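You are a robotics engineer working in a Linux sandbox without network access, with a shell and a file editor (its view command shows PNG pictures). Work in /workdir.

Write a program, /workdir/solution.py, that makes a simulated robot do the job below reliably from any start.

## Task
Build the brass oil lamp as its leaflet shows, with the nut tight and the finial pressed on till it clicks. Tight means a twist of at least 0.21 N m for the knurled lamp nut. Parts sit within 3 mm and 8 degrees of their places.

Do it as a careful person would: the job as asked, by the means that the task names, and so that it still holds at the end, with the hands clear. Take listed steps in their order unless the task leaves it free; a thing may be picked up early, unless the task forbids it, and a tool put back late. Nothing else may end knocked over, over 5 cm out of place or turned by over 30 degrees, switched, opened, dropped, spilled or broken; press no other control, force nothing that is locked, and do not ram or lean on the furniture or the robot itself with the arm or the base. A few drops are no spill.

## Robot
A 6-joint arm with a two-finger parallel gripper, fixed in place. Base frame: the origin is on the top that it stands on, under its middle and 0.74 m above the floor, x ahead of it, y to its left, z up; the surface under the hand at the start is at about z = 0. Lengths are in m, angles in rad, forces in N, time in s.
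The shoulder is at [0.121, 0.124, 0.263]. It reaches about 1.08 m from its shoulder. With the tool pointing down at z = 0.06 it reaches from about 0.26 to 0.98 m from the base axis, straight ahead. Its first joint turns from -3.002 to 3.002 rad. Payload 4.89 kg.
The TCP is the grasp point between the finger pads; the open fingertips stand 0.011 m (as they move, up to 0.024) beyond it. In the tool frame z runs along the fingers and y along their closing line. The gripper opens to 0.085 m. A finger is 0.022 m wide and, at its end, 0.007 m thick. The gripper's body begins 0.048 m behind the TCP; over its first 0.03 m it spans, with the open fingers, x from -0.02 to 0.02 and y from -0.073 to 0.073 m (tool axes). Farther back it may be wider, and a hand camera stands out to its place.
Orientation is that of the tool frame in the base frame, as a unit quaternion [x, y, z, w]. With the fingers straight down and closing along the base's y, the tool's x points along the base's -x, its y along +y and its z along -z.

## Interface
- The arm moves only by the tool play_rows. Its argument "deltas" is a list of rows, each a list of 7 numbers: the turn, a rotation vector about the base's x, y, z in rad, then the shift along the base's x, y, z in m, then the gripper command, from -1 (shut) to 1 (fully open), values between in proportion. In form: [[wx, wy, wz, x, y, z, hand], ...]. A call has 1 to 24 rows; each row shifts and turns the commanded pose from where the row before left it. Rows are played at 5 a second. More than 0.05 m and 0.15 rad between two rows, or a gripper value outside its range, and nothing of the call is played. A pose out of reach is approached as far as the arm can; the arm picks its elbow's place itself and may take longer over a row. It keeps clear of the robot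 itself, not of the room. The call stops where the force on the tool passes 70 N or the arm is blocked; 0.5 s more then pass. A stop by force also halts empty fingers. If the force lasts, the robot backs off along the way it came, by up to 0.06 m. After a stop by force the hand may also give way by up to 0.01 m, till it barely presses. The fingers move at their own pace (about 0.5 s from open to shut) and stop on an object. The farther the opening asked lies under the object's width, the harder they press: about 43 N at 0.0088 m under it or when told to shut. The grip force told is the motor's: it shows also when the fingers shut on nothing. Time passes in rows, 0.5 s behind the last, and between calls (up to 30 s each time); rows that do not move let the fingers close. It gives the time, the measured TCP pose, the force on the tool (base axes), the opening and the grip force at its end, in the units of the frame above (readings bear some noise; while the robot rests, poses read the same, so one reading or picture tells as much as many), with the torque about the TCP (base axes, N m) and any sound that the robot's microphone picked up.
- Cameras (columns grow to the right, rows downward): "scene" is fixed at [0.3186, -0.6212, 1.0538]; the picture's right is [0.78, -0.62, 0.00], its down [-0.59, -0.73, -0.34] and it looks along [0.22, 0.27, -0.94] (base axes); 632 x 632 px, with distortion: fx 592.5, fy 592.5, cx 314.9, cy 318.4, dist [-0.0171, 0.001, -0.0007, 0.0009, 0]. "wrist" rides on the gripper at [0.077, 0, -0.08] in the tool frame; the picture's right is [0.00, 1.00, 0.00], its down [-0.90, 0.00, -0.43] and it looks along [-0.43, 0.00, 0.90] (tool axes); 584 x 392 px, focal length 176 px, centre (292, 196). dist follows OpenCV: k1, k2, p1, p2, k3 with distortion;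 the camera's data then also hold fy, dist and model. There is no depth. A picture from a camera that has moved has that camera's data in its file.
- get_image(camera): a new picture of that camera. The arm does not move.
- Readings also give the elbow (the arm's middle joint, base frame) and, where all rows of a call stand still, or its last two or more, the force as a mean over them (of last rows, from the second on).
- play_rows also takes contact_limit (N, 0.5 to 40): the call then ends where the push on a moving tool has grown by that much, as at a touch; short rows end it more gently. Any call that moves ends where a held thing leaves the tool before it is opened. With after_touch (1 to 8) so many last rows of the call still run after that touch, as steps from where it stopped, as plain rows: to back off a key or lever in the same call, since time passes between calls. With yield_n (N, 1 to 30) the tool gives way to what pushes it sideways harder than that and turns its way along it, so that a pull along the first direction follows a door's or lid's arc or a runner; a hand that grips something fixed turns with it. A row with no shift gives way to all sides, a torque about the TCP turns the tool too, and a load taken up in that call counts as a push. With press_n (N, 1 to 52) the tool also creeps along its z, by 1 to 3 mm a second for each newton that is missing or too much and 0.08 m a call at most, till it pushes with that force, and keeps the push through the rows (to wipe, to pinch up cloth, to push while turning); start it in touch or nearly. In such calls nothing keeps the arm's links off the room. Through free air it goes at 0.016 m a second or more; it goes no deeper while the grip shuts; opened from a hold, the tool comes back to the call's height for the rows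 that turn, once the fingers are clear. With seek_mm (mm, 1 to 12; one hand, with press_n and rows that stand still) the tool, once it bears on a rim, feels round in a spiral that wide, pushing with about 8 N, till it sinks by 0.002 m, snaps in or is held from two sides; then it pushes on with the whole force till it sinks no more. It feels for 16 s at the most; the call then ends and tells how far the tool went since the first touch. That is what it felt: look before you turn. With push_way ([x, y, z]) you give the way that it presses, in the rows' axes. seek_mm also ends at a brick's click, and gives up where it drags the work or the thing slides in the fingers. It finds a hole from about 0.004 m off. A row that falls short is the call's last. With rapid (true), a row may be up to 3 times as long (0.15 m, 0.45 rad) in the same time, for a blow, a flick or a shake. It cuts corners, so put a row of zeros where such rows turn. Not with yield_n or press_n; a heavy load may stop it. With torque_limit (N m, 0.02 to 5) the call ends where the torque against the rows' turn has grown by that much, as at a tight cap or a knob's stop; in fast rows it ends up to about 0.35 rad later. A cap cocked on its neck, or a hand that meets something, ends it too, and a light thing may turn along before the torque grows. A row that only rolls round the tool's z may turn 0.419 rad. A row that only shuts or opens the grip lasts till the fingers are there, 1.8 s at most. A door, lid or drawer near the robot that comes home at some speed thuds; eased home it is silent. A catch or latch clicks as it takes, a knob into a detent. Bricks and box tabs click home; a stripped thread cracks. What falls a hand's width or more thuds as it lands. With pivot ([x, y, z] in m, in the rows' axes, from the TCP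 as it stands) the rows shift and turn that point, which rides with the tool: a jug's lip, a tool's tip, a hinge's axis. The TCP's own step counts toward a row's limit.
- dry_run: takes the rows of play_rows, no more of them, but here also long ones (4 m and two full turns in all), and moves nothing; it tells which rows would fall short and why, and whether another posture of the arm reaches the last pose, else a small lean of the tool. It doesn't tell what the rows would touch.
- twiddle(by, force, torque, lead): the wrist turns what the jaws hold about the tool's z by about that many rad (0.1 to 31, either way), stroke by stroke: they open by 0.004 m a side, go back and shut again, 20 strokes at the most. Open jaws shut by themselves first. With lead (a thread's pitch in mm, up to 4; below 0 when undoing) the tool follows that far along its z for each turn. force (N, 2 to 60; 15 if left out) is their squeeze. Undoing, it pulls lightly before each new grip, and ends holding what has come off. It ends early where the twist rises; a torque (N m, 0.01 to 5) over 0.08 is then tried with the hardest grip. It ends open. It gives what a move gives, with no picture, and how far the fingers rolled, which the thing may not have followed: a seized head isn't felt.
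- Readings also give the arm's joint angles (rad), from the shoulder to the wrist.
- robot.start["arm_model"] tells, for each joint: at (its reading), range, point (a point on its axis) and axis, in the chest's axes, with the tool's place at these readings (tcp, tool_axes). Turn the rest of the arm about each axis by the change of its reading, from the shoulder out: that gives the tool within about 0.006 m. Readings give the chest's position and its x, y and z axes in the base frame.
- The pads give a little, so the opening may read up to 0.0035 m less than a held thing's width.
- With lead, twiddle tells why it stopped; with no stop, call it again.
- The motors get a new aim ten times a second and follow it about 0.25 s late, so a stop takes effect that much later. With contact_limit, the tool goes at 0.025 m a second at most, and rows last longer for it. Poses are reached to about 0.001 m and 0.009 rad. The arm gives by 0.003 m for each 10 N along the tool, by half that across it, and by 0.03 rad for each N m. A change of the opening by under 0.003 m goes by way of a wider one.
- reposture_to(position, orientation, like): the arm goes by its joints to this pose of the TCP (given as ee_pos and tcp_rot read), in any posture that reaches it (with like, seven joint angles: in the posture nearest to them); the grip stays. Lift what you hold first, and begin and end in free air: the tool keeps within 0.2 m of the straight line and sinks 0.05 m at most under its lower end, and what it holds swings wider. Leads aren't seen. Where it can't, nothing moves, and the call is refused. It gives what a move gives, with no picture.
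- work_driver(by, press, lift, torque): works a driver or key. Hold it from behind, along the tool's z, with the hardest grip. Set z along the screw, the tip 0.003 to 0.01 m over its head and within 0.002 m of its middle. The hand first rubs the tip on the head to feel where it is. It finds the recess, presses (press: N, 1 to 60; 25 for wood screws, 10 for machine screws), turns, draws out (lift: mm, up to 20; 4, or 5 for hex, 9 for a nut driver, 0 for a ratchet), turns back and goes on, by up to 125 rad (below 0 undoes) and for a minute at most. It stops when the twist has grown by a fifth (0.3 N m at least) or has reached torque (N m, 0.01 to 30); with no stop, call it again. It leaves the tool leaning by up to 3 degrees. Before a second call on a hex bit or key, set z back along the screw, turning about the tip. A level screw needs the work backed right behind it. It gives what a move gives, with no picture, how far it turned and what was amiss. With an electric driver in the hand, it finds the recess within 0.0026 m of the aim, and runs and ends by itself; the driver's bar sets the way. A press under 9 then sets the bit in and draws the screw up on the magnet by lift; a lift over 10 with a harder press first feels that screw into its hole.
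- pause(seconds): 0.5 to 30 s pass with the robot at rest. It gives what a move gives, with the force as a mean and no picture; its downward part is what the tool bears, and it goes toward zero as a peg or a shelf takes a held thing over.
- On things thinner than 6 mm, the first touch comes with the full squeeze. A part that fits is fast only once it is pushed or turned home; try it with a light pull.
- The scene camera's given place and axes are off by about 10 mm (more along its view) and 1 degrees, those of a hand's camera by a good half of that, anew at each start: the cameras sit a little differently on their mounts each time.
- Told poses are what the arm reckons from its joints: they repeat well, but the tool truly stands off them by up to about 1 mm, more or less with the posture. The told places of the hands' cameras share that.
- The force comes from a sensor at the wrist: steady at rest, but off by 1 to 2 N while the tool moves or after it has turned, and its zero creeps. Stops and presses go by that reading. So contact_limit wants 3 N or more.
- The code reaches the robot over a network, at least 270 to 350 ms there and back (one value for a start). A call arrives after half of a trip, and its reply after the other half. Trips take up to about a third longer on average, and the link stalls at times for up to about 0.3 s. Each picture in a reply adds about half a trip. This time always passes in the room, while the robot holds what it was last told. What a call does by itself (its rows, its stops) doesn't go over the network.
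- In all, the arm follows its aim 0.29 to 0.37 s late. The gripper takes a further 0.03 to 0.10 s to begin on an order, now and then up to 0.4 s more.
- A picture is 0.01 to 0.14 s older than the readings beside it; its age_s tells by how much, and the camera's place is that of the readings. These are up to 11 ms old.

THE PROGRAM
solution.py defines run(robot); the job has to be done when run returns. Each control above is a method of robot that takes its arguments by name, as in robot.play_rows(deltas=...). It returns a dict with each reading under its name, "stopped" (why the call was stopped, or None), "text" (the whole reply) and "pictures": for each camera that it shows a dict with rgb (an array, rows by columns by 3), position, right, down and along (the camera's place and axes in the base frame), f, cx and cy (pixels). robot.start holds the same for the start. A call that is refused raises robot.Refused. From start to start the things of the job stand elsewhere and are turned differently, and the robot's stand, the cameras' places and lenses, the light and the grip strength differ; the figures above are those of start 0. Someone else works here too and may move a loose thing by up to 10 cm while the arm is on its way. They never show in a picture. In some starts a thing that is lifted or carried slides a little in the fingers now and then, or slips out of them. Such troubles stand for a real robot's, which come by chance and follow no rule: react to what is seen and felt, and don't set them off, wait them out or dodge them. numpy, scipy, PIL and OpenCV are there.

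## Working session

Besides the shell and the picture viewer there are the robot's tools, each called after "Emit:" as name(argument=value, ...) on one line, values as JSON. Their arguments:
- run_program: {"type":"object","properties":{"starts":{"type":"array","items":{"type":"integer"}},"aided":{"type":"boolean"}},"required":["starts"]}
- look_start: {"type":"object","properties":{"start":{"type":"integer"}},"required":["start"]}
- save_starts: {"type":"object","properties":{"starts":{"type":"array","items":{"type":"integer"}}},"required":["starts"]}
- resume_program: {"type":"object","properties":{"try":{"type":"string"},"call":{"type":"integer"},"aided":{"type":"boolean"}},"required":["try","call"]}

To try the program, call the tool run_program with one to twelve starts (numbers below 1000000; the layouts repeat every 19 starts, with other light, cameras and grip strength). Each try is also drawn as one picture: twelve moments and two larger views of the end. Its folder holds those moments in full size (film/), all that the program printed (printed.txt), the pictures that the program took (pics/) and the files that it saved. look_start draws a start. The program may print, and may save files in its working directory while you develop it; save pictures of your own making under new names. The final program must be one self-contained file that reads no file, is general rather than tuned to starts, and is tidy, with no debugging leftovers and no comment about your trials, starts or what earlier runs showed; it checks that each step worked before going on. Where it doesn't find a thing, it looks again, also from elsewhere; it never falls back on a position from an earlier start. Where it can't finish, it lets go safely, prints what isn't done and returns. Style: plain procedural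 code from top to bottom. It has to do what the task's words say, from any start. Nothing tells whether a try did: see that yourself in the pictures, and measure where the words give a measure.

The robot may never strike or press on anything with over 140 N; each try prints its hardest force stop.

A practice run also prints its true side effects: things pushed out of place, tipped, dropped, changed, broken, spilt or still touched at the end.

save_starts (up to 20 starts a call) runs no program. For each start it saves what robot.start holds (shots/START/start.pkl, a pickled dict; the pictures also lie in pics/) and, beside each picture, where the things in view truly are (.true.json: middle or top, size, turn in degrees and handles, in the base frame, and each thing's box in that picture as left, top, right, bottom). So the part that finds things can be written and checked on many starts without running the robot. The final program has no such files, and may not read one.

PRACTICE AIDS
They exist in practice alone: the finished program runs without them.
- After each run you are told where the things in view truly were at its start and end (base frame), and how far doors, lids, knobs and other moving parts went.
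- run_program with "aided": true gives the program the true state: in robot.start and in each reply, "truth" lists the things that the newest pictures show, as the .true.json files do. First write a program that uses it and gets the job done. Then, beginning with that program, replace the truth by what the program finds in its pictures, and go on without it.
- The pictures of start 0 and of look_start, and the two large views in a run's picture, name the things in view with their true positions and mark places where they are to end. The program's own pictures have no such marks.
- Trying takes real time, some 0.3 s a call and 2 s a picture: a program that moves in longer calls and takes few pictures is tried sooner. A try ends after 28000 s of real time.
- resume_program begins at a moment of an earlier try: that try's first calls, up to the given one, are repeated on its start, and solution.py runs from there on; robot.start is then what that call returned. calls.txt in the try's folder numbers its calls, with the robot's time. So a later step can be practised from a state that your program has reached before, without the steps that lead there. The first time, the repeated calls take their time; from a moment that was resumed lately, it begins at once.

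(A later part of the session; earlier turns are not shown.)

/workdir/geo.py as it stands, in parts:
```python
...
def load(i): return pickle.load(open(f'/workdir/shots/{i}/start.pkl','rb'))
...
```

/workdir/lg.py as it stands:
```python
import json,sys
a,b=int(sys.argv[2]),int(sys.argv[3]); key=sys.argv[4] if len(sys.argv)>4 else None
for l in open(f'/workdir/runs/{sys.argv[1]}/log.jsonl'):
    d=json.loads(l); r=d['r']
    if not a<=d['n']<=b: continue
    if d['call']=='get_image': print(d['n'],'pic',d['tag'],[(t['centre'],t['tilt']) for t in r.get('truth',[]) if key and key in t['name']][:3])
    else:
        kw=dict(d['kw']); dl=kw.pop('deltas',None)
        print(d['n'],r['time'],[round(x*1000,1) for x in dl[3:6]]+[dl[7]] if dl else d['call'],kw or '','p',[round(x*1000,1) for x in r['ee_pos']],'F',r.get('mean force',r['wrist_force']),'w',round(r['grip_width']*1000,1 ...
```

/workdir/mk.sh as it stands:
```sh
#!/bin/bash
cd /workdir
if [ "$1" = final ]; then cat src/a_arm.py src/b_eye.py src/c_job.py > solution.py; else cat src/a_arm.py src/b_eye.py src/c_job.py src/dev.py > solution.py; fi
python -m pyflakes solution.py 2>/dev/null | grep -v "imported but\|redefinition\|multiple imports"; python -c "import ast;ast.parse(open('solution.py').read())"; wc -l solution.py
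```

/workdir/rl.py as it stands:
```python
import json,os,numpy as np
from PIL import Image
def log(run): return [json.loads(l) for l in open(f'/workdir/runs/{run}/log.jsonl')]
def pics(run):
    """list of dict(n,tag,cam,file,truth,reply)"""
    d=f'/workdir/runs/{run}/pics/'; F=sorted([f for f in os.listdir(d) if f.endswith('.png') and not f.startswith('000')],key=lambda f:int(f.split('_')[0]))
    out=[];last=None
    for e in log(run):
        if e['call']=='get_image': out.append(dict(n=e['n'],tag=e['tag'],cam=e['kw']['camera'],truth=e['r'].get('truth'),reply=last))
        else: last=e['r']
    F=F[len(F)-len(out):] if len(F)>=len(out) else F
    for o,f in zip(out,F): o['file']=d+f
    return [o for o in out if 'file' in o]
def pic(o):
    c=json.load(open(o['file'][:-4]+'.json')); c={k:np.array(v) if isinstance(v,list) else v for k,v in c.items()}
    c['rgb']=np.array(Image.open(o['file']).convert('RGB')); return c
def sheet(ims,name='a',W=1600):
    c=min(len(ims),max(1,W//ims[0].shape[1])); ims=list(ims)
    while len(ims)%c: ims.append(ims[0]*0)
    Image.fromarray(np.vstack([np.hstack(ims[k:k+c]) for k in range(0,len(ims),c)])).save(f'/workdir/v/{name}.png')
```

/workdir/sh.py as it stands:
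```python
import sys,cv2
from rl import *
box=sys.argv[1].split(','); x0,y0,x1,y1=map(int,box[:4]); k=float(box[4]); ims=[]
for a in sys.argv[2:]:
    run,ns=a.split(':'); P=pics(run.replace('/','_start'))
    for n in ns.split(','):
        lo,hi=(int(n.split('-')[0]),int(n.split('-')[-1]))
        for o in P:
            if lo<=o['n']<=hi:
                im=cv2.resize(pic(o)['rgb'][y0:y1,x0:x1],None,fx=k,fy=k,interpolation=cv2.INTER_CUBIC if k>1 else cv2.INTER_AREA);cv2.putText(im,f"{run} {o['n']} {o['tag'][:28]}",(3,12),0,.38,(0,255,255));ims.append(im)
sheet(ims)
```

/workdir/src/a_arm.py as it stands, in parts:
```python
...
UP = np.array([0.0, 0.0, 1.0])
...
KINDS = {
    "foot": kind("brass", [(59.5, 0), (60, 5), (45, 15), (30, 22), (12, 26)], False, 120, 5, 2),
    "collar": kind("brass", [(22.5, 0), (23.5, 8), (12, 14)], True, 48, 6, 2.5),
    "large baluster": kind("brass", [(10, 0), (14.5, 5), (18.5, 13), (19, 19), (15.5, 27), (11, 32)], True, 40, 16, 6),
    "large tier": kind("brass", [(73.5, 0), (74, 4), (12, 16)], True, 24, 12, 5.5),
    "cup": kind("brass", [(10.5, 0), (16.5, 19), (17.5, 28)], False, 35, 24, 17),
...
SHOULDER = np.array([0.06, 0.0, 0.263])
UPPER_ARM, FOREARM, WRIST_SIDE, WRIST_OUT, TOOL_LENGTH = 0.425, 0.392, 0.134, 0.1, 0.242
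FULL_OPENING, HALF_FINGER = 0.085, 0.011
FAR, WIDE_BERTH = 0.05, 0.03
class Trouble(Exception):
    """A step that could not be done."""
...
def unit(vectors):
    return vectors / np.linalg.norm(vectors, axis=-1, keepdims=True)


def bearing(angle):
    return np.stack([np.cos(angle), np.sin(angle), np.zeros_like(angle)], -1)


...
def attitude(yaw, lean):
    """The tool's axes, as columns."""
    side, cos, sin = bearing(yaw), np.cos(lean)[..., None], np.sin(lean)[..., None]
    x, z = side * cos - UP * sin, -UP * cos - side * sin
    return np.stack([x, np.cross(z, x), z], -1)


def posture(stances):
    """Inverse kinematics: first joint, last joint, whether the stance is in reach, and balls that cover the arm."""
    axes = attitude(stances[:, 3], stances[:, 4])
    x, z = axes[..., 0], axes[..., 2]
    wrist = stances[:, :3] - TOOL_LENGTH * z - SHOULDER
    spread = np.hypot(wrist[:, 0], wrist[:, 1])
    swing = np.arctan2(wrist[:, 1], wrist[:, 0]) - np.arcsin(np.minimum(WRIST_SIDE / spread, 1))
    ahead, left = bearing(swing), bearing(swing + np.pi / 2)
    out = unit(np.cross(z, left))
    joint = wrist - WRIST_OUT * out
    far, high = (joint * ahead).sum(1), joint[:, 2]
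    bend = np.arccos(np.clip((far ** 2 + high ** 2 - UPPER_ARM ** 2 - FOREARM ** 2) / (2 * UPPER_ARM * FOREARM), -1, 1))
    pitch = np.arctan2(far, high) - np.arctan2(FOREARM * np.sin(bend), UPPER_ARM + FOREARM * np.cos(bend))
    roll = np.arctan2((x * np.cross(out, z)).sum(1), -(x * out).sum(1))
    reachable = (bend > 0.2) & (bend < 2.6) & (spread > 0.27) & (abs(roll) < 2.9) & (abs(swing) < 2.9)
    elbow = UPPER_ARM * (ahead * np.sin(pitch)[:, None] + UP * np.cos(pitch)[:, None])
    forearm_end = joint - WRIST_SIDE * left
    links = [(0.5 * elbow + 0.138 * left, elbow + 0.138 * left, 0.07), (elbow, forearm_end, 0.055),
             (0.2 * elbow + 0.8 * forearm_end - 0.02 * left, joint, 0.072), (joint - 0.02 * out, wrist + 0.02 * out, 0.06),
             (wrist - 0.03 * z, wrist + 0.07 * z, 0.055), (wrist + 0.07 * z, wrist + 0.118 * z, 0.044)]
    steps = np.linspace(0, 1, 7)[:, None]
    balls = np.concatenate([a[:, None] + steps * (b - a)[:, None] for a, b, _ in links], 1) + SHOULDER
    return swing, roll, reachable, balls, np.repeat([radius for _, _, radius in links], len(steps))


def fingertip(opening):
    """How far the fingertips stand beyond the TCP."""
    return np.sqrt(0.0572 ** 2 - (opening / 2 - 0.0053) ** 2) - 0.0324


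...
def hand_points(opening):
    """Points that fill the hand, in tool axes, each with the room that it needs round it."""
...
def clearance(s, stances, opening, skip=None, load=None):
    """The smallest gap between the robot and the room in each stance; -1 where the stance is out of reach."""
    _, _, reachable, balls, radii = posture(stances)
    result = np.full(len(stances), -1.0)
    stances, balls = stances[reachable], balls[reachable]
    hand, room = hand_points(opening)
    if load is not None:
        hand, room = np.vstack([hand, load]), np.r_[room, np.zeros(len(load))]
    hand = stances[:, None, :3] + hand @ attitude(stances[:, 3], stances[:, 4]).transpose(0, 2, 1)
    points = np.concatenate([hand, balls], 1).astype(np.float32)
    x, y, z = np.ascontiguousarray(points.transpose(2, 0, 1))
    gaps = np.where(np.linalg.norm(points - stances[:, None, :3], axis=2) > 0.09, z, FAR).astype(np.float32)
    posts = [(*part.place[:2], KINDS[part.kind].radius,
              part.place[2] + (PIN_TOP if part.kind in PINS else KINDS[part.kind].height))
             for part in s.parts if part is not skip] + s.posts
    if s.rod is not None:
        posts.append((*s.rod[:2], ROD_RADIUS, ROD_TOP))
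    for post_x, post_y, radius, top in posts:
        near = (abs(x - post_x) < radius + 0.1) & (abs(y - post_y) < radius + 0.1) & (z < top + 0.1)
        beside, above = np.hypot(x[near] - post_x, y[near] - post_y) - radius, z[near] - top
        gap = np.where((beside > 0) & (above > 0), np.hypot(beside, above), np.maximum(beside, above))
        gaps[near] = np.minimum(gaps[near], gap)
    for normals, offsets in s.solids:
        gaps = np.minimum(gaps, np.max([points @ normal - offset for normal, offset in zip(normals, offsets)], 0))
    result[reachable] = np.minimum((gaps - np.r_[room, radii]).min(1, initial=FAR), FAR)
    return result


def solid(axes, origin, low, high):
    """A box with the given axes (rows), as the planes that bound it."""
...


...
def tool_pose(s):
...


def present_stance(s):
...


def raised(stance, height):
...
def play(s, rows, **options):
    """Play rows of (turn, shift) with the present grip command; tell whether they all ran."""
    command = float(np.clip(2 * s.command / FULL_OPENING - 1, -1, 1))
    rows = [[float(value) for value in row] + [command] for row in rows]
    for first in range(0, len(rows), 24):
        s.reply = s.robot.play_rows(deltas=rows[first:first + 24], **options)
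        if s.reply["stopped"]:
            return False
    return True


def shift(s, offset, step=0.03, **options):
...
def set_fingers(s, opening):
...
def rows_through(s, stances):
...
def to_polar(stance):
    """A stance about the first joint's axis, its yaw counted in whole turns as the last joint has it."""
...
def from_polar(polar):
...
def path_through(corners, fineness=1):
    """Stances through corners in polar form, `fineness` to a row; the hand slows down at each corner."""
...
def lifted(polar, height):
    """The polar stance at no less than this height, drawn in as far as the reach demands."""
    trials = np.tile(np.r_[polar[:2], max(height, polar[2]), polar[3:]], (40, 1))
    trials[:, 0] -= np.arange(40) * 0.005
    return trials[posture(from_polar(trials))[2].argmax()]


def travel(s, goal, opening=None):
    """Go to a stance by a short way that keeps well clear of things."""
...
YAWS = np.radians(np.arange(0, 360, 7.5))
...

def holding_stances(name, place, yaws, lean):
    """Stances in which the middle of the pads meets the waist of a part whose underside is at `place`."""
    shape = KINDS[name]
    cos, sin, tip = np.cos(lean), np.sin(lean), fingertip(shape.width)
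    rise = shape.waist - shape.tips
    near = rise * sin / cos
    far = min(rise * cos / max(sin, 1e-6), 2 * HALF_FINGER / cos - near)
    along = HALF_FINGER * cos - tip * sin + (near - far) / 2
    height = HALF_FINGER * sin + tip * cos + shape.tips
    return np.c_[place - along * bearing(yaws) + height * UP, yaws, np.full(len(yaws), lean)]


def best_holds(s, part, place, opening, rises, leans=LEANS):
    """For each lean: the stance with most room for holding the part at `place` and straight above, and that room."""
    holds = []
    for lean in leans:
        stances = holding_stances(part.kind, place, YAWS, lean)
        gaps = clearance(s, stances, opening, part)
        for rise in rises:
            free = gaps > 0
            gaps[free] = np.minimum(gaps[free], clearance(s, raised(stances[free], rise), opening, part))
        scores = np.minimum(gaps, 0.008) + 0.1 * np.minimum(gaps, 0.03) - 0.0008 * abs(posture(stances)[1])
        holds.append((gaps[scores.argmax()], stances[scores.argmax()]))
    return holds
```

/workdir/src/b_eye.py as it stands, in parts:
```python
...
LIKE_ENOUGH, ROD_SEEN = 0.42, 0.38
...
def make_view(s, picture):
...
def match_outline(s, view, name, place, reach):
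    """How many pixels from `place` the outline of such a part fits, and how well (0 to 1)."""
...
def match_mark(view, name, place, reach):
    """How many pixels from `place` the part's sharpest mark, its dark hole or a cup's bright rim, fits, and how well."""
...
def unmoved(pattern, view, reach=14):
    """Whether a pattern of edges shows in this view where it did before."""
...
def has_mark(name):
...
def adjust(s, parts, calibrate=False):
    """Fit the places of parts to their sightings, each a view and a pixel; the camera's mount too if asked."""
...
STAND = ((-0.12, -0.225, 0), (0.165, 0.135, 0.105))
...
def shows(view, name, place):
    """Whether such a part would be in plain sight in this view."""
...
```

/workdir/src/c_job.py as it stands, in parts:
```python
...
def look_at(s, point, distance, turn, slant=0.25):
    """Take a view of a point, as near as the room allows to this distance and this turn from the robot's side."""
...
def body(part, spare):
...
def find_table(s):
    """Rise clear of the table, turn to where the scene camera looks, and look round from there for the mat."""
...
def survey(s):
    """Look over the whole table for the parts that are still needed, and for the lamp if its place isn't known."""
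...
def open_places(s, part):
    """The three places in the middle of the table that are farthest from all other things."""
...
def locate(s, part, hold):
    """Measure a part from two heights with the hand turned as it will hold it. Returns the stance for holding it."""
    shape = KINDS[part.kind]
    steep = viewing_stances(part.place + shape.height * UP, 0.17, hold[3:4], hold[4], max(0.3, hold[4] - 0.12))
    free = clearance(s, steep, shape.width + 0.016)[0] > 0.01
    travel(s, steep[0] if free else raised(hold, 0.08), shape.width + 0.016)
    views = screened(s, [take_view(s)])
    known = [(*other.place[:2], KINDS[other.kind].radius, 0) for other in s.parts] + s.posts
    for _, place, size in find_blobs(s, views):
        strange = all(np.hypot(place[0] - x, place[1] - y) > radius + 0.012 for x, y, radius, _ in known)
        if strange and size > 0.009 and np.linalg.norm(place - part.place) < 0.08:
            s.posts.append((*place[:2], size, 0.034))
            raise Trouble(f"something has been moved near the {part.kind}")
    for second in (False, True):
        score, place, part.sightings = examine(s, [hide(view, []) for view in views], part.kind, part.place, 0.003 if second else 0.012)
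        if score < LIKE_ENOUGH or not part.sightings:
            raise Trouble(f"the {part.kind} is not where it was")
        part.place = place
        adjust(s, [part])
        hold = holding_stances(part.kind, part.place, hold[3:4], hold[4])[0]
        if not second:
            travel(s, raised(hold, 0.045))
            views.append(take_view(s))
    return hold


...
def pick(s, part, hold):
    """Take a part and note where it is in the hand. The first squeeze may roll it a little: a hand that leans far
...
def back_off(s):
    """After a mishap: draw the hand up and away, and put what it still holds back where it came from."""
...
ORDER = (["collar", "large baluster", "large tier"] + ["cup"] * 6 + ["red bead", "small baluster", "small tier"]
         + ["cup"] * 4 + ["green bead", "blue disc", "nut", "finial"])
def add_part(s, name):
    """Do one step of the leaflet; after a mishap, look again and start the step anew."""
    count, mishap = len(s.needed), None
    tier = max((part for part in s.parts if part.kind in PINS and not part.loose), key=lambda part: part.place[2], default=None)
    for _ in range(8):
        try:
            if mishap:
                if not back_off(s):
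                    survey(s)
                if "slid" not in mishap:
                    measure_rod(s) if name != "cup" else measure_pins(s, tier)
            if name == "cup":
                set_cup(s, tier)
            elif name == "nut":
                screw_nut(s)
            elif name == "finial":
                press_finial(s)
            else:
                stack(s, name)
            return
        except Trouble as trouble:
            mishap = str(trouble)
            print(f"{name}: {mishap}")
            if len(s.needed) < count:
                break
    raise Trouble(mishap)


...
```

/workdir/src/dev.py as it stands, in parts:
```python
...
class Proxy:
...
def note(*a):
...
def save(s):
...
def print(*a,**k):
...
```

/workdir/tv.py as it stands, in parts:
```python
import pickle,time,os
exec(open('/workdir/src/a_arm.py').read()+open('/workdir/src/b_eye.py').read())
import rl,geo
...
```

View /workdir/v/a.png

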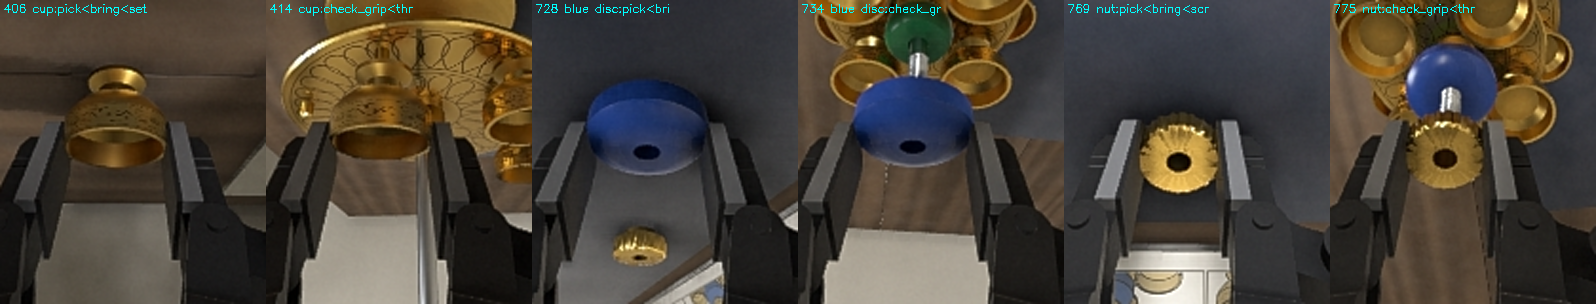

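```bash
cd /workdir && python sh.py 222,160,362,320,1.9 017/2:789,824,859-866 017/3:85,127; sed -n '/== nut/,$p' runs/017_start2/notes.txt | cut -c1-150 | grep -v "  rod\|offset" | head -32
```

```text
760 == nut t 1585.9 cpu 122
760 plan nut [696.53, -123.28] room 11.5 lean 0.0 yaws [225.0, 127.5]
764   located [696.72, -123.59] by [0.19, -0.31] 2
770   picked w 26.4 grip [0.05, -0.0, 26.2]
772   push 6 False left 0.3 F [0.1, 0.3, -0.3]
775   MOVED in hand
775 PRINT nut: the nut has slid in the fingers
780 plan nut [697.22, -124.02] room 11.5 lean 0.0 yaws [225.0, 127.5]
784   located [697.65, -124.44] by [0.44, -0.42] 2
790   picked w 26.4 grip [-0.05, -0.0, 27.2]
791 PRINT nut: the arm was stopped on its way (stopped in row 1: the held thing left the tool; the commanded pose is now the measured one)
809 survey [('finial', 0.64)] found 2 of 2 unknown []
815 rod at [570.18, -421.35]
815 plan nut [697.4, -124.6] room 11.5 lean 0.0 yaws [225.0, 127.5]
819   located [697.48, -125.12] by [0.08, -0.52] 2
825   picked w 26.4 grip [0.51, -0.0, 27.0]
826 PRINT nut: the arm was stopped on its way (stopped in row 1: the held thing left the tool; the commanded pose is now the measured one)
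844 survey [] found 2 of 2 unknown []
850 rod at [570.08, -421.25]
850 plan nut [698.85, -126.77] room 11.5 lean 0.0 yaws [225.0, 127.5]
854   located [699.12, -126.86] by [0.27, -0.08] 2
860   picked w 26.4 grip [-0.28, -0.0, 26.8]
862   push 6 False left -0.3 F [-0.5, 0.0, -0.1]
867   push 4 True left 8.4 F [0.7, 1.2, -1.3]
868   push 6 False left 0.2 F [-0.2, 0.0, 0.2]
870   push 4 True left 3.3 F [-0.2, 0.0, 0.3]
875 == finial t 1986.9 cpu 130
875 plan finial [574.89, -276.1] room 9.91 lean 0.0 yaws [127.5, 127.5]
879   located [576.29, -276.71] by [1.4, -0.61] 2
885   picked w 23.1 grip [0.24, -0.0, 33.1]
887   push 6 False left 0.3 F [0.1, -0.2, -0.2]
891   push 4 False left 1.3 F [-0.3, 0.7, 2.8]
```

View /workdir/v/a.png

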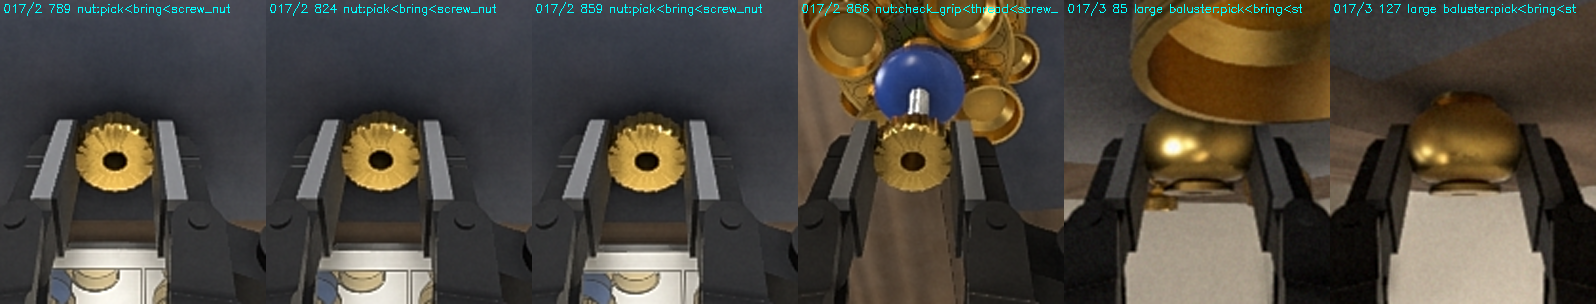

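```bash
cd /workdir
grep -B3 -A1 "PRINT" runs/017_start1/notes.txt | cut -c1-160 | head -24; python - <<'E'
exec(open('tv.py').read())
src=open('src/c_job.py').read(); exec(src)
s=SimpleNamespace(**pickle.load(open('runs/017_start2/state40.pkl','rb')))
s.reply=[e for e in rl.log('017_start2') if e['n']==41][0]['r']
part=[p for p in s.parts if p.kind=='collar'][0]
hold=holding_stances('collar',part.place,np.radians([195.]),np.radians(39))[0]
for h in (0,.03,.045,.08): print(h,clearance(s,raised(hold,h)[None],.064)*1000,posture(raised(hold,h)[None])[:3])
st=present_stance(s); print(st,hold,clearance(s,st[None],.064),s.posts)
p=path_through([to_polar(st),to_polar(raised(hold,.045))],3); print(clearance(s,p,.064)*1000)
E
```

```text
67 == large baluster t 171.4 cpu 30
67 plan large baluster [669.64, -607.39] room 6.98 lean 39.0 yaws [135.0, 142.5]
71   located [670.03, -607.33] by [0.4, 0.06] 1
74 PRINT large baluster: the fingers did not close on the large baluster
91 survey [] found 19 of 19 unknown [('red', [423.0, 152.0], 10), ('green', [359.0, 94.0], 8)]
--
417   push 4 False left 0.8 F [-0.2, 0.5, 1.4]
420 == cup t 867.1 cpu 66
420 plan cup [544.9, -466.62] room 9.03 lean 0.0 yaws [127.5, 187.5]
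422 PRINT cup: the cup is not where it was
439 survey [('finial', 0.7)] found 6 of 6 unknown [('brass', [166.0, 60.0], 18)]
--
445 rod at [623.48, -291.71]
445 pins 10.0 0.6299999952316284
445 plan cup [543.66, -467.23] room 9.03 lean 0.0 yaws [127.5, 187.5]
447 PRINT cup: the cup is not where it was
465 survey [('blue di', 0.7)] found 6 of 6 unknown [('brass', [220.0, 12.0], 13)]
--
471 rod at [623.48, -291.71]
471 pins 9.78 0.6600000262260437
471 plan cup [543.83, -467.15] room 9.03 lean 0.0 yaws [127.5, 187.5]
473 PRINT cup: the cup is not where it was
490 survey [] found 6 of 6 unknown []
--
0 [8.62] (array([-1.24]), array([-1.49]), array([ True]))
0.03 [22.89] (array([-1.24]), array([-1.49]), array([ True]))
0.045 [-1000.] (array([-1.24]), array([-1.49]), array([False]))
0.08 [48.] (array([-1.24]), array([-1.49]), array([ True]))
[ 0.46 -0.21  0.14 -2.88  0.68] [ 0.44 -0.22  0.03  3.4   0.68] [0.05] [(np.float64(0.3048552681441341), np.float64(0.06474699446071919), np.float32(0.028885737), 0.06), (np.float64(0.24841019293724625), np.float64(0.12422769288372681), np.float32(0.028042622), 0.06), (np.float64(0.24965277635656313), np.float64(0.009604588814581802), np.float32(0.028027607), 0.06), (np.float64(0.1873306665909399), np.float64(0.06075099273862733), np.float32(0.024390416), 0.06), (np.float64(0.16132127189585138), np.float64(0.09397013462391844), np.float32(0.01844353), 0.06), (np.float64(0.21209747786671157), np.float64(0.14215495492248126), np.float32(0.012553304), 0.06), (np.float64(0.35996976689186455), np.float64(0.22457938175374087), np.float32(0.011910735), 0.06), (np.float64(0.35853297159904346), np.float64(0.11568523306205702), np.float32(0.0113118235), 0.06), (np.float64(0.3073726142257945), np.float64(0.16088056283673013), np.float32(0.02356397), 0.06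), (np.float64(0.4160446441455671), np.float64(0.15096139386367277), np.float32(0.014286667), 0.06), (np.float64(0.3979993459962553), np.float64(0.16416621172316814), np.float32(0.012367053), 0.06), (np.float64(0.3597616015691568), np.float64(0.10857956853320828), np.float32(0.0228514), 0.06), (np.float64(0.3608281989087926), np.float64(0.20333642775783167), np.float32(0.016453192), 0.06)]
[   48.    48.    48.    48.    48. -1000. -1000.]
```

```bash
cd /workdir && python lg.py 017_start1 68 75 'large bal' | cut -c1-200; python sh.py 0,0,584,392,0.68 017/1:69,71,422,447; cat > probe.py <<'E'
exec(open('/workdir/src/a_arm.py').read())
import json
def run(robot):
    s=SimpleNamespace(robot=robot,reply=robot.start,command=.085,parts=[],posts=[],solids=[],rod=None,held=None,load=None,random=np.random.default_rng(0))
    shift(s,(0.42-tool_pose(s)[0][2])*UP)
    rng=np.random.default_rng(1); out=[]
    start=to_polar(present_stance(s))
    while len(out)<900:
        pol=np.array([rng.choice([rng.uniform(.22,.6),rng.uniform(.22,1.1)]),rng.uniform(-2.1,.9),rng.uniform(.02,.35),0,rng.uniform(-1.1,1.0)])
        pol[3]=pol[1]+rng.uniform(-np.pi,np.pi)
        st=from_polar(pol[None])[0]
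        ax=attitude(st[3],st[4]); w=st[:3]-TOOL_LENGTH*ax[:,2]-SHOULDER
        if np.hypot(*w[:2])<.2 or abs(posture(st[None])[1][0])>2.9: continue
        end=to_polar(st); mid=end.copy(); mid[0]=.55; mid[2]=.35; mid[4]=0
        mid0=start.copy(); mid0[0]=.55
        a=[from_polar((mid0+(mid-mid0)*t)[None])[0] for t in np.linspace(0,1,7)]+[from_polar((mid+(end-mid)*t)[None])[0] for t in np.linspace(0,1,7)[1:]]
        rows=[[float(x) for x in r]+[1.] for r in rows_through(s,a)]
        try: r=robot.dry_run(deltas=rows)
        except robot.Refused as e: r={'text':'REF '+str(e)}
        out.append(dict(path=np.array(a).tolist(),text=r['text'][:600]))
    json.dump(out,open('probe.json','w'))
E
cp solution.py /tmp/sol_keep.py; cp probe.py solution.py; sed -i '1d' solution.py; cat src/a_arm.py solution.py > /tmp/x.py; mv /tmp/x.py solution.py
```

```text
68 175.3 [65.2, -334.0, -84.3, 11]  p [683.5, -621.7, 162.8] F [0.1, 0.4, 0.5] w 56.0  
69 pic large baluster:locate<pick<bring<stack [([0.668, -0.606, 0.016], 0)]
70 177.8 [-19.1, 20.0, -87.1, 4]  p [665.0, -601.8, 75.8] F [0.1, 0.9, 0.4] w 56.0  
71 pic large baluster:locate<pick<bring<stack [([0.722, -0.642, 0.016], 0)]
72 181.2 [-0.6, 0.1, -45.1, 2] {'contact_limit': 6} p [664.3, -601.3, 31.1] F [-0.2, -0.1, 0.5] w 56.0  
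73 182.8 [0.0, 0.0, 0.0, 2]  p [664.3, -601.3, 31.0] F [-0.31, -0.27, 0.4] w 43.1  
74 184.5 [0.0, 0.0, 0.0, 2]  p [664.3, -601.3, 30.9] F [-0.49, -0.27, 0.35] w 0.0  
75 186.5 [0.0, 0.0, 0.0, 2]  p [664.3, -601.2, 30.9] F [-0.5, -0.23, 0.23] w 12.0  
```

View /workdir/v/a.png

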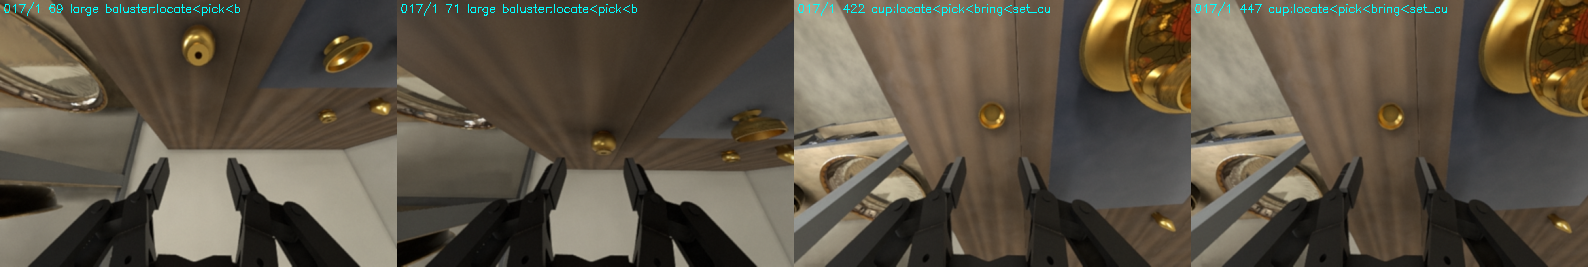

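Emit:
run_program(starts=[4])

```text
start 4: the program ran to its end; ended at 344 s after 901 calls; force stops 0; side effects: none; picture: runs/018_start4/film.png
truly, at the start (base frame, m): lamp foot middle [0.198, -0.582, 0.1], turned 88.0 degrees; wide brass collar middle [0.062, -0.534, 0.007], turned -70.0 degrees; large baluster middle [0.2, -0.705, 0.016], turned -80.0 degrees; large lamp tier middle [0.066, -0.315, 0.008], turned 39.0 degrees; oil cup middle [0.336, -0.794, 0.014], turned -99.0 degrees; oil cup middle [0.251, -0.83, 0.014], turned 41.0 degrees; oil cup middle [0.326, -0.913, 0.014], turned 58.0 degrees; oil cup middle [0.107, -0.941, 0.014], turned 58.0 degrees; oil cup middle [0.399, -0.931, 0.014], turned 80.0 degrees; oil cup middle [0.232, -0.963, 0.014], turned 49.0 degrees; red enamel bead middle [0.32, -0.427, 0.009], turned -123.0 degrees; small baluster middle [0.064, -0.741, 0.012], turned -39.0 degrees; small lamp tier middle [0.372, -0.243, 0.008], turned 79.0 degrees; oil cup middle [0.395, -0.853, 0.014], turned -154.0 degrees; oil cup middle [0.378, -0.707, 0.014], turned 93.0 degrees; oil cup middle [0.128, -0.705, 0.014], turned 7.0 degrees
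truly, at the end (base frame, m): lamp foot middle [0.198, -0.582, 0.1], turned 88.0 degrees; wide brass collar middle [0.062, -0.534, 0.007], turned -70.0 degrees; large baluster middle [0.2, -0.705, 0.016], turned -80.0 degrees; large lamp tier middle [0.066, -0.315, 0.008], turned 39.0 degrees; oil cup middle [0.336, -0.794, 0.014], turned -99.0 degrees; oil cup middle [0.251, -0.83, 0.014], turned 41.0 degrees; oil cup middle [0.326, -0.913, 0.014], turned 58.0 degrees; oil cup middle [0.107, -0.941, 0.014], turned 58.0 degrees; oil cup middle [0.399, -0.931, 0.014], turned 80.0 degrees; oil cup middle [0.232, -0.963, 0.014], turned 49.0 degrees; red enamel bead middle [0.32, -0.427, 0.009], turned -123.0 degrees; small baluster middle [0.064, -0.741, 0.012], turned -39.0 degrees; small lamp tier middle [0.372, -0.243, 0.008], turned 79.0 degrees; oil cup middle [0.395, -0.853, 0.014], turned -154.0 degrees; oil cup middle [0.378, -0.707, 0.014], turned 93.0 degrees; oil cup middle [0.128, -0.705, 0.014], turned 7.0 degrees
```

```bash
cd /workdir && cp /tmp/sol_keep.py solution.py; python - <<'E'
exec(open('tv.py').read())
import json,re,collections
D=json.load(open('runs/018_start4/probe.json'))
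print(collections.Counter(re.sub(r'[-\d.]+','#',d['text'])[:230] for d in D).most_common(7))
E
```

```text
[('every row is in reach', 620), ('would fall short: row #, # (row #: joint # at its end (# is at the shoulder); short by # m and # rad; no clear posture reaches the last pose from here)', 38), ("would fall short: row #, #, #, #, #, #, # (row #: the arm would meet the robot's body; short by # m and # rad; no clear posture reaches the last pose from here; it does with the tool turned by [#, #, #] rad about the base axes)", 31), ('would fall short: row #, #, # (row #: joint # at its end (# is at the shoulder); short by # m and # rad; no clear posture reaches the last pose from here)', 29), ("would fall short: row # (row #: the arm would meet the robot's body; short by # m and # rad; no clear posture reaches the last pose from here; it does with the tool turned by [#, #, #] rad about the base axes)", 22), ("would fall short: row #, #, #, #, #, #, #, # (row #: the arm would meet the robot's body; short by # m and # rad; no clear posture reaches the last pose from here; it does with the tool turned by [#, #, #] rad about the base axes)", 22), ("would fall short: row #, #, #, #, #, #, # (row #: the arm would meet the robot's body; short by # m and # rad; no clear posture reaches the last pose from here)", 21)]
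```

```bash
cd /workdir && cat > tp.py <<'E'
exec(open('tv.py').read())
import json,re,collections
D=json.load(open('runs/018_start4/probe.json'))
def feats(st):
    stances=st
    axes = attitude(stances[:, 3], stances[:, 4]); x, z = axes[..., 0], axes[..., 2]
    wrist = stances[:, :3] - TOOL_LENGTH * z - SHOULDER
    spread = np.hypot(wrist[:, 0], wrist[:, 1])
    swing = np.arctan2(wrist[:, 1], wrist[:, 0]) - np.arcsin(np.minimum(WRIST_SIDE / spread, 1))
    ahead, left = bearing(swing), bearing(swing + np.pi / 2)
    out = unit(np.cross(z, left)); joint = wrist - WRIST_OUT * out
    far, high = (joint * ahead).sum(1), joint[:, 2]
    bend = np.arccos(np.clip((far ** 2 + high ** 2 - UPPER_ARM ** 2 - FOREARM ** 2) / (2 * UPPER_ARM * FOREARM), -1, 1))
    pitch = np.arctan2(far, high) - np.arctan2(FOREARM * np.sin(bend), UPPER_ARM + FOREARM * np.cos(bend))
    _,roll,_,b,r=posture(st)
    post=(np.hypot(b[...,0]+.09,b[...,1]+.17)-r)
    # hand to forearm / upper arm / base
    hand,room=hand_points(.085); H=st[:,None,:3]+hand[::3]@axes.transpose(0,2,1)
    H=np.concatenate([H,b[:,28:]],1); hr=np.r_[np.zeros(len(hand[::3])),r[28:]]
    own=(np.linalg.norm(H[:,:,None]-b[:,None,:14],axis=3)-hr[:,None]-r[:14]).min((1,2))
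    base=(np.hypot(H[...,0]-.06,H[...,1])-hr).min(1)
    s=SimpleNamespace(parts=[],posts=[],rod=None,solids=[solid(np.eye(3),np.zeros(3),*STAND)])
    n,o=s.solids[0]; stand=((H@n.T-o).max(2)-hr).min(1)
    return np.c_[swing,pitch,bend,spread,roll,post.min(1),post.argmin(1)//7,own,base,stand,st[:,4]]
ok=[];bad=collections.defaultdict(list)
for d in D:
    P=np.array(d['path']); m=re.match(r'would fall short: row (\d+).*?\(row \d+: (.*?);',d['text'])
    if not m: ok.append(P[1:]); continue
    k=int(m.group(1))-1; ok.append(P[1:k]); bad[m.group(2)[:25]].append(P[k])
F=feats(np.vstack(ok)); print('swing pitch bend spread roll post link own base stand lean'); np.set_printoptions(precision=3)
print(F.min(0)); print(F.max(0))
for l in range(3):
    m=F[:,6]==l; print('ok post link',l,np.sort(F[m,5])[:5])
for k,v in bad.items():
    G=feats(np.array(v)); print(k,len(v)); print(' ',G.min(0)); print(' ',G.max(0))
    if 'body' in k:
        print(np.percentile(G[:,5],[0,25,50,75,90,100])); m=G[:,5]>0.03; print(G[m][:25])
E
python tp.py
```

```text
swing pitch bend spread roll post link own base stand lean
[-2.002 -0.886  0.     0.208 -2.921 -0.003  0.    -0.013  0.139  0.011 -1.099]
[1.008 1.471 2.79  0.92  3.062 0.408 2.    0.057 0.862 0.716 0.993]
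ok post link 0 [0.164 0.192 0.218 0.244 0.244]
ok post link 1 [0.012 0.012 0.013 0.014 0.014]
ok post link 2 [-0.003 -0.001 -0.001 -0.     0.   ]
the arm would meet the ro 185
  [-2.214 -0.803  1.423  0.202 -2.869 -0.035  1.    -0.009  0.143 -0.042 -1.077]
  [0.603 1.019 2.926 0.643 2.873 0.232 2.    0.057 0.581 0.346 0.907]
joint 3 at its end (1 is  95
  [-1.818  1.15   0.     0.86  -2.881  0.169  0.     0.015  0.696  0.383 -1.032]
  [0.752 1.648 0.    1.001 2.866 0.41  1.    0.057 0.935 0.803 0.81 ]
```

```bash
cd /workdir && sed -i "s/if 'body' in k/if 'meet' in k/; s/m=G\[:,5\]>0.03/m=G[:,5]>0.014/" tp.py && python tp.py | tail -32
```

```text
the arm would meet the ro 185
  [-2.214 -0.803  1.423  0.202 -2.869 -0.035  1.    -0.009  0.143 -0.042 -1.077]
  [0.603 1.019 2.926 0.643 2.873 0.232 2.    0.057 0.581 0.346 0.907]
[-0.035 -0.012 -0.001  0.01   0.067  0.232]
[[-1.907  0.427  2.264  0.465  1.788  0.031  1.     0.041  0.401  0.174 -0.878]
 [-1.972  0.254  1.873  0.556 -2.691  0.017  1.     0.057  0.49   0.251  0.04 ]
 [-1.913  0.347  1.423  0.643 -2.869  0.029  1.     0.057  0.581  0.346  0.053]
 [-1.93   0.346  1.589  0.624  2.64   0.026  1.     0.057  0.566  0.342 -0.116]
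 [-1.974  0.291  1.616  0.607 -1.515  0.022  1.     0.055  0.546  0.319  0.207]
 [-1.933  0.499  2.156  0.475 -0.008  0.025  1.     0.057  0.289  0.063 -0.81 ]
 [-1.327  0.004  2.811  0.254 -2.571  0.097  2.     0.052  0.165  0.047  0.584]
 [-1.953  0.313  1.521  0.624  0.549  0.023  1.     0.057  0.548  0.322  0.029]
 [-1.953 -0.382  2.475  0.31   1.12   0.027  1.     0.05   0.249  0.121 -0.47 ]
 [-0.316 -0.477  2.801  0.223 -0.837  0.153  2.     0.045  0.148  0.149  0.814]
 [-1.91   0.393  2.074  0.525 -0.596  0.03   1.     0.057  0.42   0.191 -0.076]
 [-1.269  1.019  2.466  0.335 -0.626  0.15   2.     0.014  0.259  0.039  0.907]
 [-0.759  0.376  2.791  0.276 -2.194  0.177  2.     0.046  0.221  0.067 -0.552]
 [-1.236  0.102  2.808  0.264  2.406  0.106  2.     0.049  0.196  0.098 -0.475]
 [-2.023  0.312  2.926  0.235 -1.617  0.052  1.     0.056  0.177 -0.042  0.056]
 [-1.945  0.281  1.662  0.597 -0.462  0.027  1.     0.057  0.479  0.27  -0.165]
 [ 0.003  0.088  2.817  0.262  2.803  0.198  1.     0.056  0.198  0.103 -0.313]
 [-0.935 -0.8    2.79   0.202  0.216  0.14   2.     0.057  0.143  0.082  0.222]
 [ 0.57  -0.439  2.516  0.295 -1.558  0.018  1.     0.028  0.188  0.183 -0.827]
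 [-0.462  0.918  2.785  0.243 -0.331  0.232  2.    -0.009  0.167  0.094  0.794]
 [-0.877 -0.803  2.439  0.22  -2.452  0.134  2.     0.05   0.162  0.184  0.631]
 [-1.562 -0.107  2.73   0.282  2.009  0.072  2.     0.053  0.177 -0.002  0.319]
 [-0.564 -0.121  2.788  0.251  0.407  0.169  2.     0.053  0.188  0.132  0.621]
 [-0.952 -0.484  2.876  0.202  0.711  0.132  2.     0.037  0.147  0.139  0.851]
 [-0.759  0.173  2.844  0.259 -1.977  0.159  2.     0.057  0.186  0.079  0.039]]
joint 3 at its end (1 is  95
  [-1.818  1.15   0.     0.86  -2.881  0.169  0.     0.015  0.696  0.383 -1.032]
  [0.752 1.648 0.    1.001 2.866 0.41  1.    0.057 0.935 0.803 0.81 ]
```

```bash
cd /workdir && cat > tl.py <<'E'
exec(open('/workdir/tv.py').read())
import glob,sys,collections
R=collections.defaultdict(list)
for run in sys.argv[1:]:
    st=pickle.load(open(sorted(glob.glob(f'runs/{run}/state*.pkl'))[0],'rb')); s=SimpleNamespace(**st)
    notes=[l.split() for l in open(f'runs/{run}/notes.txt')]
    loc={int(l[0]):np.r_[eval(' '.join(l[2:4])),0]/1000 for l in notes if l[1]=='located'}
    P=rl.pics(run)
    for i,o in enumerate(P):
        if o['n'] in loc and 'locate' in o['tag']:
            name=o['tag'].split(':')[0]; row=[]
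            for q in (P[i-1],o):
                s.reply=q['reply']; v=make_view(s,rl.pic(q)); p=loc[o['n']]
                off,sc=match_outline(s,v,name,p,.002); mo,mk=match_mark(v,name,p,.002) if has_mark(name) else (np.zeros(2),0)
                row+=[sc,np.linalg.norm(off),mk,np.linalg.norm(mo),shows(v,name,p)]
            R[name].append(row)
            if row[5]<.3: print(run,o['n'],name,np.array(row))
print('outline off mark off shows | second')
for k,v in R.items(): v=np.array(v); print(k.ljust(15),len(v),'min',v.min(0),'max',v.max(0)[[1,3,6,8]])
E
python tl.py 017_start1 017_start2 017_start3 016_start3
```

```text
017_start1 71 large baluster [0.66 0.05 0.67 0.04 1.   0.02 2.27 0.1  3.51 1.  ]
outline off mark off shows | second
collar          8 min [0.45 0.46 0.59 0.17 1.   0.64 0.16 0.57 0.25 1.  ] max [2.63 0.65 0.68 0.83]
large baluster  11 min [0.66 0.05 0.67 0.04 1.   0.02 0.17 0.1  0.44 1.  ] max [1.02 0.97 2.27 3.51]
large tier      6 min [0.62 1.22 0.68 0.12 1.   0.53 0.71 0.43 0.11 1.  ] max [1.85 0.42 1.48 0.6 ]
cup             25 min [0.58 0.13 0.21 0.   1.   0.52 0.1  0.45 0.   1.  ] max [2.44 0.76 2.08 0.51]
red bead        4 min [0.59 1.1  0.57 0.16 1.   0.69 0.35 0.56 0.09 1.  ] max [1.95 0.37 0.72 0.49]
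small baluster  4 min [0.58 0.52 0.65 0.2  1.   0.6  0.18 0.55 0.44 1.  ] max [0.95 1.11 0.99 1.37]
small tier      2 min [0.76 0.97 0.67 0.07 1.   0.7  0.95 0.64 0.11 1.  ] max [1.07 0.07 1.4  0.62]
green bead      4 min [0.44 0.92 0.68 0.09 1.   0.82 1.59 0.49 0.14 1.  ] max [2.11 0.31 2.37 0.48]
blue disc       3 min [0.62 0.86 0.56 0.05 1.   0.66 0.61 0.49 0.1  1.  ] max [1.36 0.18 1.2  0.17]
nut             5 min [0.63 0.16 0.54 0.   1.   0.56 0.69 0.55 0.   1.  ] max [1.22 0.2  1.2  0.42]
finial          1 min [0.53 0.62 0.   0.   1.   0.54 0.79 0.   0.   1.  ] max [0.62 0.   0.79 0.  ]
```

```bash
cd /workdir && cat > ed.py <<'E'
A,B,C,D='/workdir/src/a_arm.py','/workdir/src/b_eye.py','/workdir/src/c_job.py','/workdir/src/dev.py'
def sub(f,a,b):
    t=open(f).read(); assert t.count(a)==1,(f,a[:70],t.count(a)); open(f,'w').write(t.replace(a,b))
def between(f,a,b,new):
    t=open(f).read(); assert t.count(a)==1,(f,a,t.count(a)); i=t.index(a); j=t.index(b,i+1) if b else len(t); open(f,'w').write(t[:i]+new+t[j:])
E
python - <<'E'
from ed import *
sub(A,'''"""Inverse kinematics: first joint, last joint, whether the stance is in reach, and balls that cover the arm."""''',
 '''"""Inverse kinematics: first joint, last joint, how far the stance lies within reach, and balls that cover the arm."""''')
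sub(A,'''    reachable = (bend > 0.2) & (bend < 2.6) & (spread > 0.27) & (abs(roll) < 2.9) & (abs(swing) < 2.9)
''','''    span = np.hypot(far, high)
    slack = np.min([3 * (UPPER_ARM + FOREARM - 0.001 - span), span - 0.165, spread - 0.245, 0.4 * (pitch + 0.75),
                    0.2 * (2.98 - abs(roll)), 0.2 * (2.9 - abs(swing))], 0)
''')
sub(A,'return swing, roll, reachable, balls,','return swing, roll, slack, balls,')
sub(A,'''    _, _, reachable, balls, radii = posture(stances)
    result = np.full(len(stances), -1.0)
''','''    _, _, slack, balls, radii = posture(stances)
    result, reachable = np.full(len(stances), -1.0), slack > 0
''')
sub(A,'''             for part in s.parts if part is not skip] + s.posts
''','''             for part in s.parts if part is not skip] + s.posts + [MAST]
''')
sub(A,'''    result[reachable] = np.minimum((gaps - np.r_[room, radii]).min(1, initial=FAR), FAR)''',
'''    result[reachable] = np.minimum((gaps - np.r_[room, radii]).min(1, initial=FAR), slack[reachable])''')
sub(A,'FULL_OPENING, HALF_FINGER =','MAST = (-0.09, -0.17, 0.03, 1.0)\nFULL_OPENING, HALF_FINGER =')
sub(A,'''    return trials[posture(from_polar(trials))[2].argmax()]''','''    return trials[(posture(from_polar(trials))[2] > 0.01).argmax()]''')
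sub(A,'''        if s.reply["stopped"]:
            return False
''','''        if s.reply["stopped"]:
            return False
        if any("out of reach" in reading for reading in s.reply):
            raise Trouble("the arm does not reach there")
''')
between(A,'def holding_stances','def best_holds','''def pinching_stances(point, width, depth, yaws, lean):
    """Stances in which the pads meet a thing of this width at `point` and reach down by `depth` below it."""
    cos, sin, tip = np.cos(lean), abs(np.sin(lean)), fingertip(width)
    near = depth * sin / cos
    far = min(depth * cos / max(sin, 1e-6), 2 * HALF_FINGER / cos - near)
    along = (HALF_FINGER * cos - tip * sin + (near - far) / 2) * np.sign(lean)
    height = HALF_FINGER * sin + tip * cos - depth
    return np.c_[point - along * bearing(yaws) + height * UP, yaws, np.full(len(yaws), lean)]


def holding_stances(name, place, yaws, lean):
    """Stances in which the pads meet the waist of an upright part whose underside is at `place`."""
    shape = KINDS[name]
    return pinching_stances(place + shape.waist * UP, shape.width, shape.waist - shape.tips, yaws, lean)


''')
sub(A,'0.0008 * abs(posture(stances)[1])','0.0008 * abs(posture(stances)[1] - s.roll)')
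sub(C,'''        if score < LIKE_ENOUGH or not part.sightings:
            raise Trouble(f"the {part.kind} is not where it was")
        part.place = place
        adjust(s, [part])
''','''        if score < LIKE_ENOUGH or match_outline(s, views[-1], part.kind, place, 0.002)[1] < 0.3:
            raise Trouble(f"the {part.kind} is not where it was")
        part.place = place
        if part.sightings:
            adjust(s, [part])
''')
sub(C,'''    count, mishap = len(s.needed), None''','''    count, mishap, s.roll = len(s.needed), None, 0''')
sub(C,'''            mishap = str(trouble)
''','''            mishap, s.roll = str(trouble), s.random.uniform(-2, 2)
''')
E
cat > exp20.py <<'E'

def tip_over(s, part, turn):
    shape=KINDS[part.kind]; lean=np.radians(42)
    gap,take=best_holds(s,part,part.place,shape.width+.016,[.03,.08],[lean])[0]
    if gap<.001: lean=np.radians(30); gap,take=best_holds(s,part,part.place,shape.width+.016,[.03,.08],[lean])[0]
    if gap<.001: raise Trouble('no room')
    pick(s,part,take)
    best=(-1,None,None)
    ax=attitude(YAWS,np.full(len(YAWS),lean-turn))
    low=(np.vstack([s.load,hand_points(shape.width)[0]])@ax[0].T)[:,2].min()
    mid=s.grip+attitude(take[3],take[4]).T@UP*shape.height/2
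    for place in open_places(s,part):
        st=np.c_[(place-ax@mid)[:,:2],np.full(len(YAWS),.004-low),YAWS,np.full(len(YAWS),lean-turn)]
        g=np.minimum(clearance(s,st,shape.width+.012,part),clearance(s,raised(st,.06),shape.width+.012,part))
        g=np.minimum(g,.01)+s.random.uniform(0,.001,len(g))
        if g.max()>best[0]: best=(g.max(),st[g.argmax()],place)
    note('tip',part.kind,best[0]*1000,np.degrees(best[1][3:]),best[2]*1000)
    travel(s,raised(best[1],.06)); shift(s,-.06*UP,step=.01,contact_limit=4)
    set_fingers(s,shape.width+.012); s.held.place=best[2]; s.held=s.load=None; shift(s,.09*UP)
    s.posts.append((*best[2][:2],.035,.04))
    return best[2]
def run(robot):
    global PX
    PX=robot=Proxy(robot)
    foot = SimpleNamespace(kind="foot", place=np.array([9.0, 0, 0]), loose=False)
    s = SimpleNamespace(robot=robot, reply=robot.start, command=FULL_OPENING, random=np.random.default_rng(0), roll=0,
                        mount=np.zeros(6), calibrated=False, parts=[foot], posts=[], solids=[], screens=[], rod=None,
                        held=None, load=None, needed=list(ORDER))
    find_table(s); survey(s); save(s)
    k=int(os.getcwd().split('start')[-1]); turn=np.radians(90 if k%2==0 else 120)
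    for name in ['cup','large baluster','collar','finial','red bead','small baluster','blue disc','nut','green bead','cup']:
        robot.tag=name
        try:
            part=min([p for p in s.parts if p.kind==name and not hasattr(p,'done')],key=lambda p:abs(np.linalg.norm(p.place)-.62)); part.done=1
            place=tip_over(s,part,turn)
            set_fingers(s,FULL_OPENING)
            look_at(s,place,.25,0.3)
            for t in (-2.3,-.8,.8,2.3): look_at(s,place+.012*UP,.15,t,.8)
            look_at(s,place+.012*UP,.15,0,.1)
        except Trouble as t:
            note('TROUBLE',name,t); back_off(s)
    robot.tag='end'; save(s); survey(s); save(s)
E
./mk.sh; cat exp20.py >> solution.py
```

```text
1274 solution.py
```

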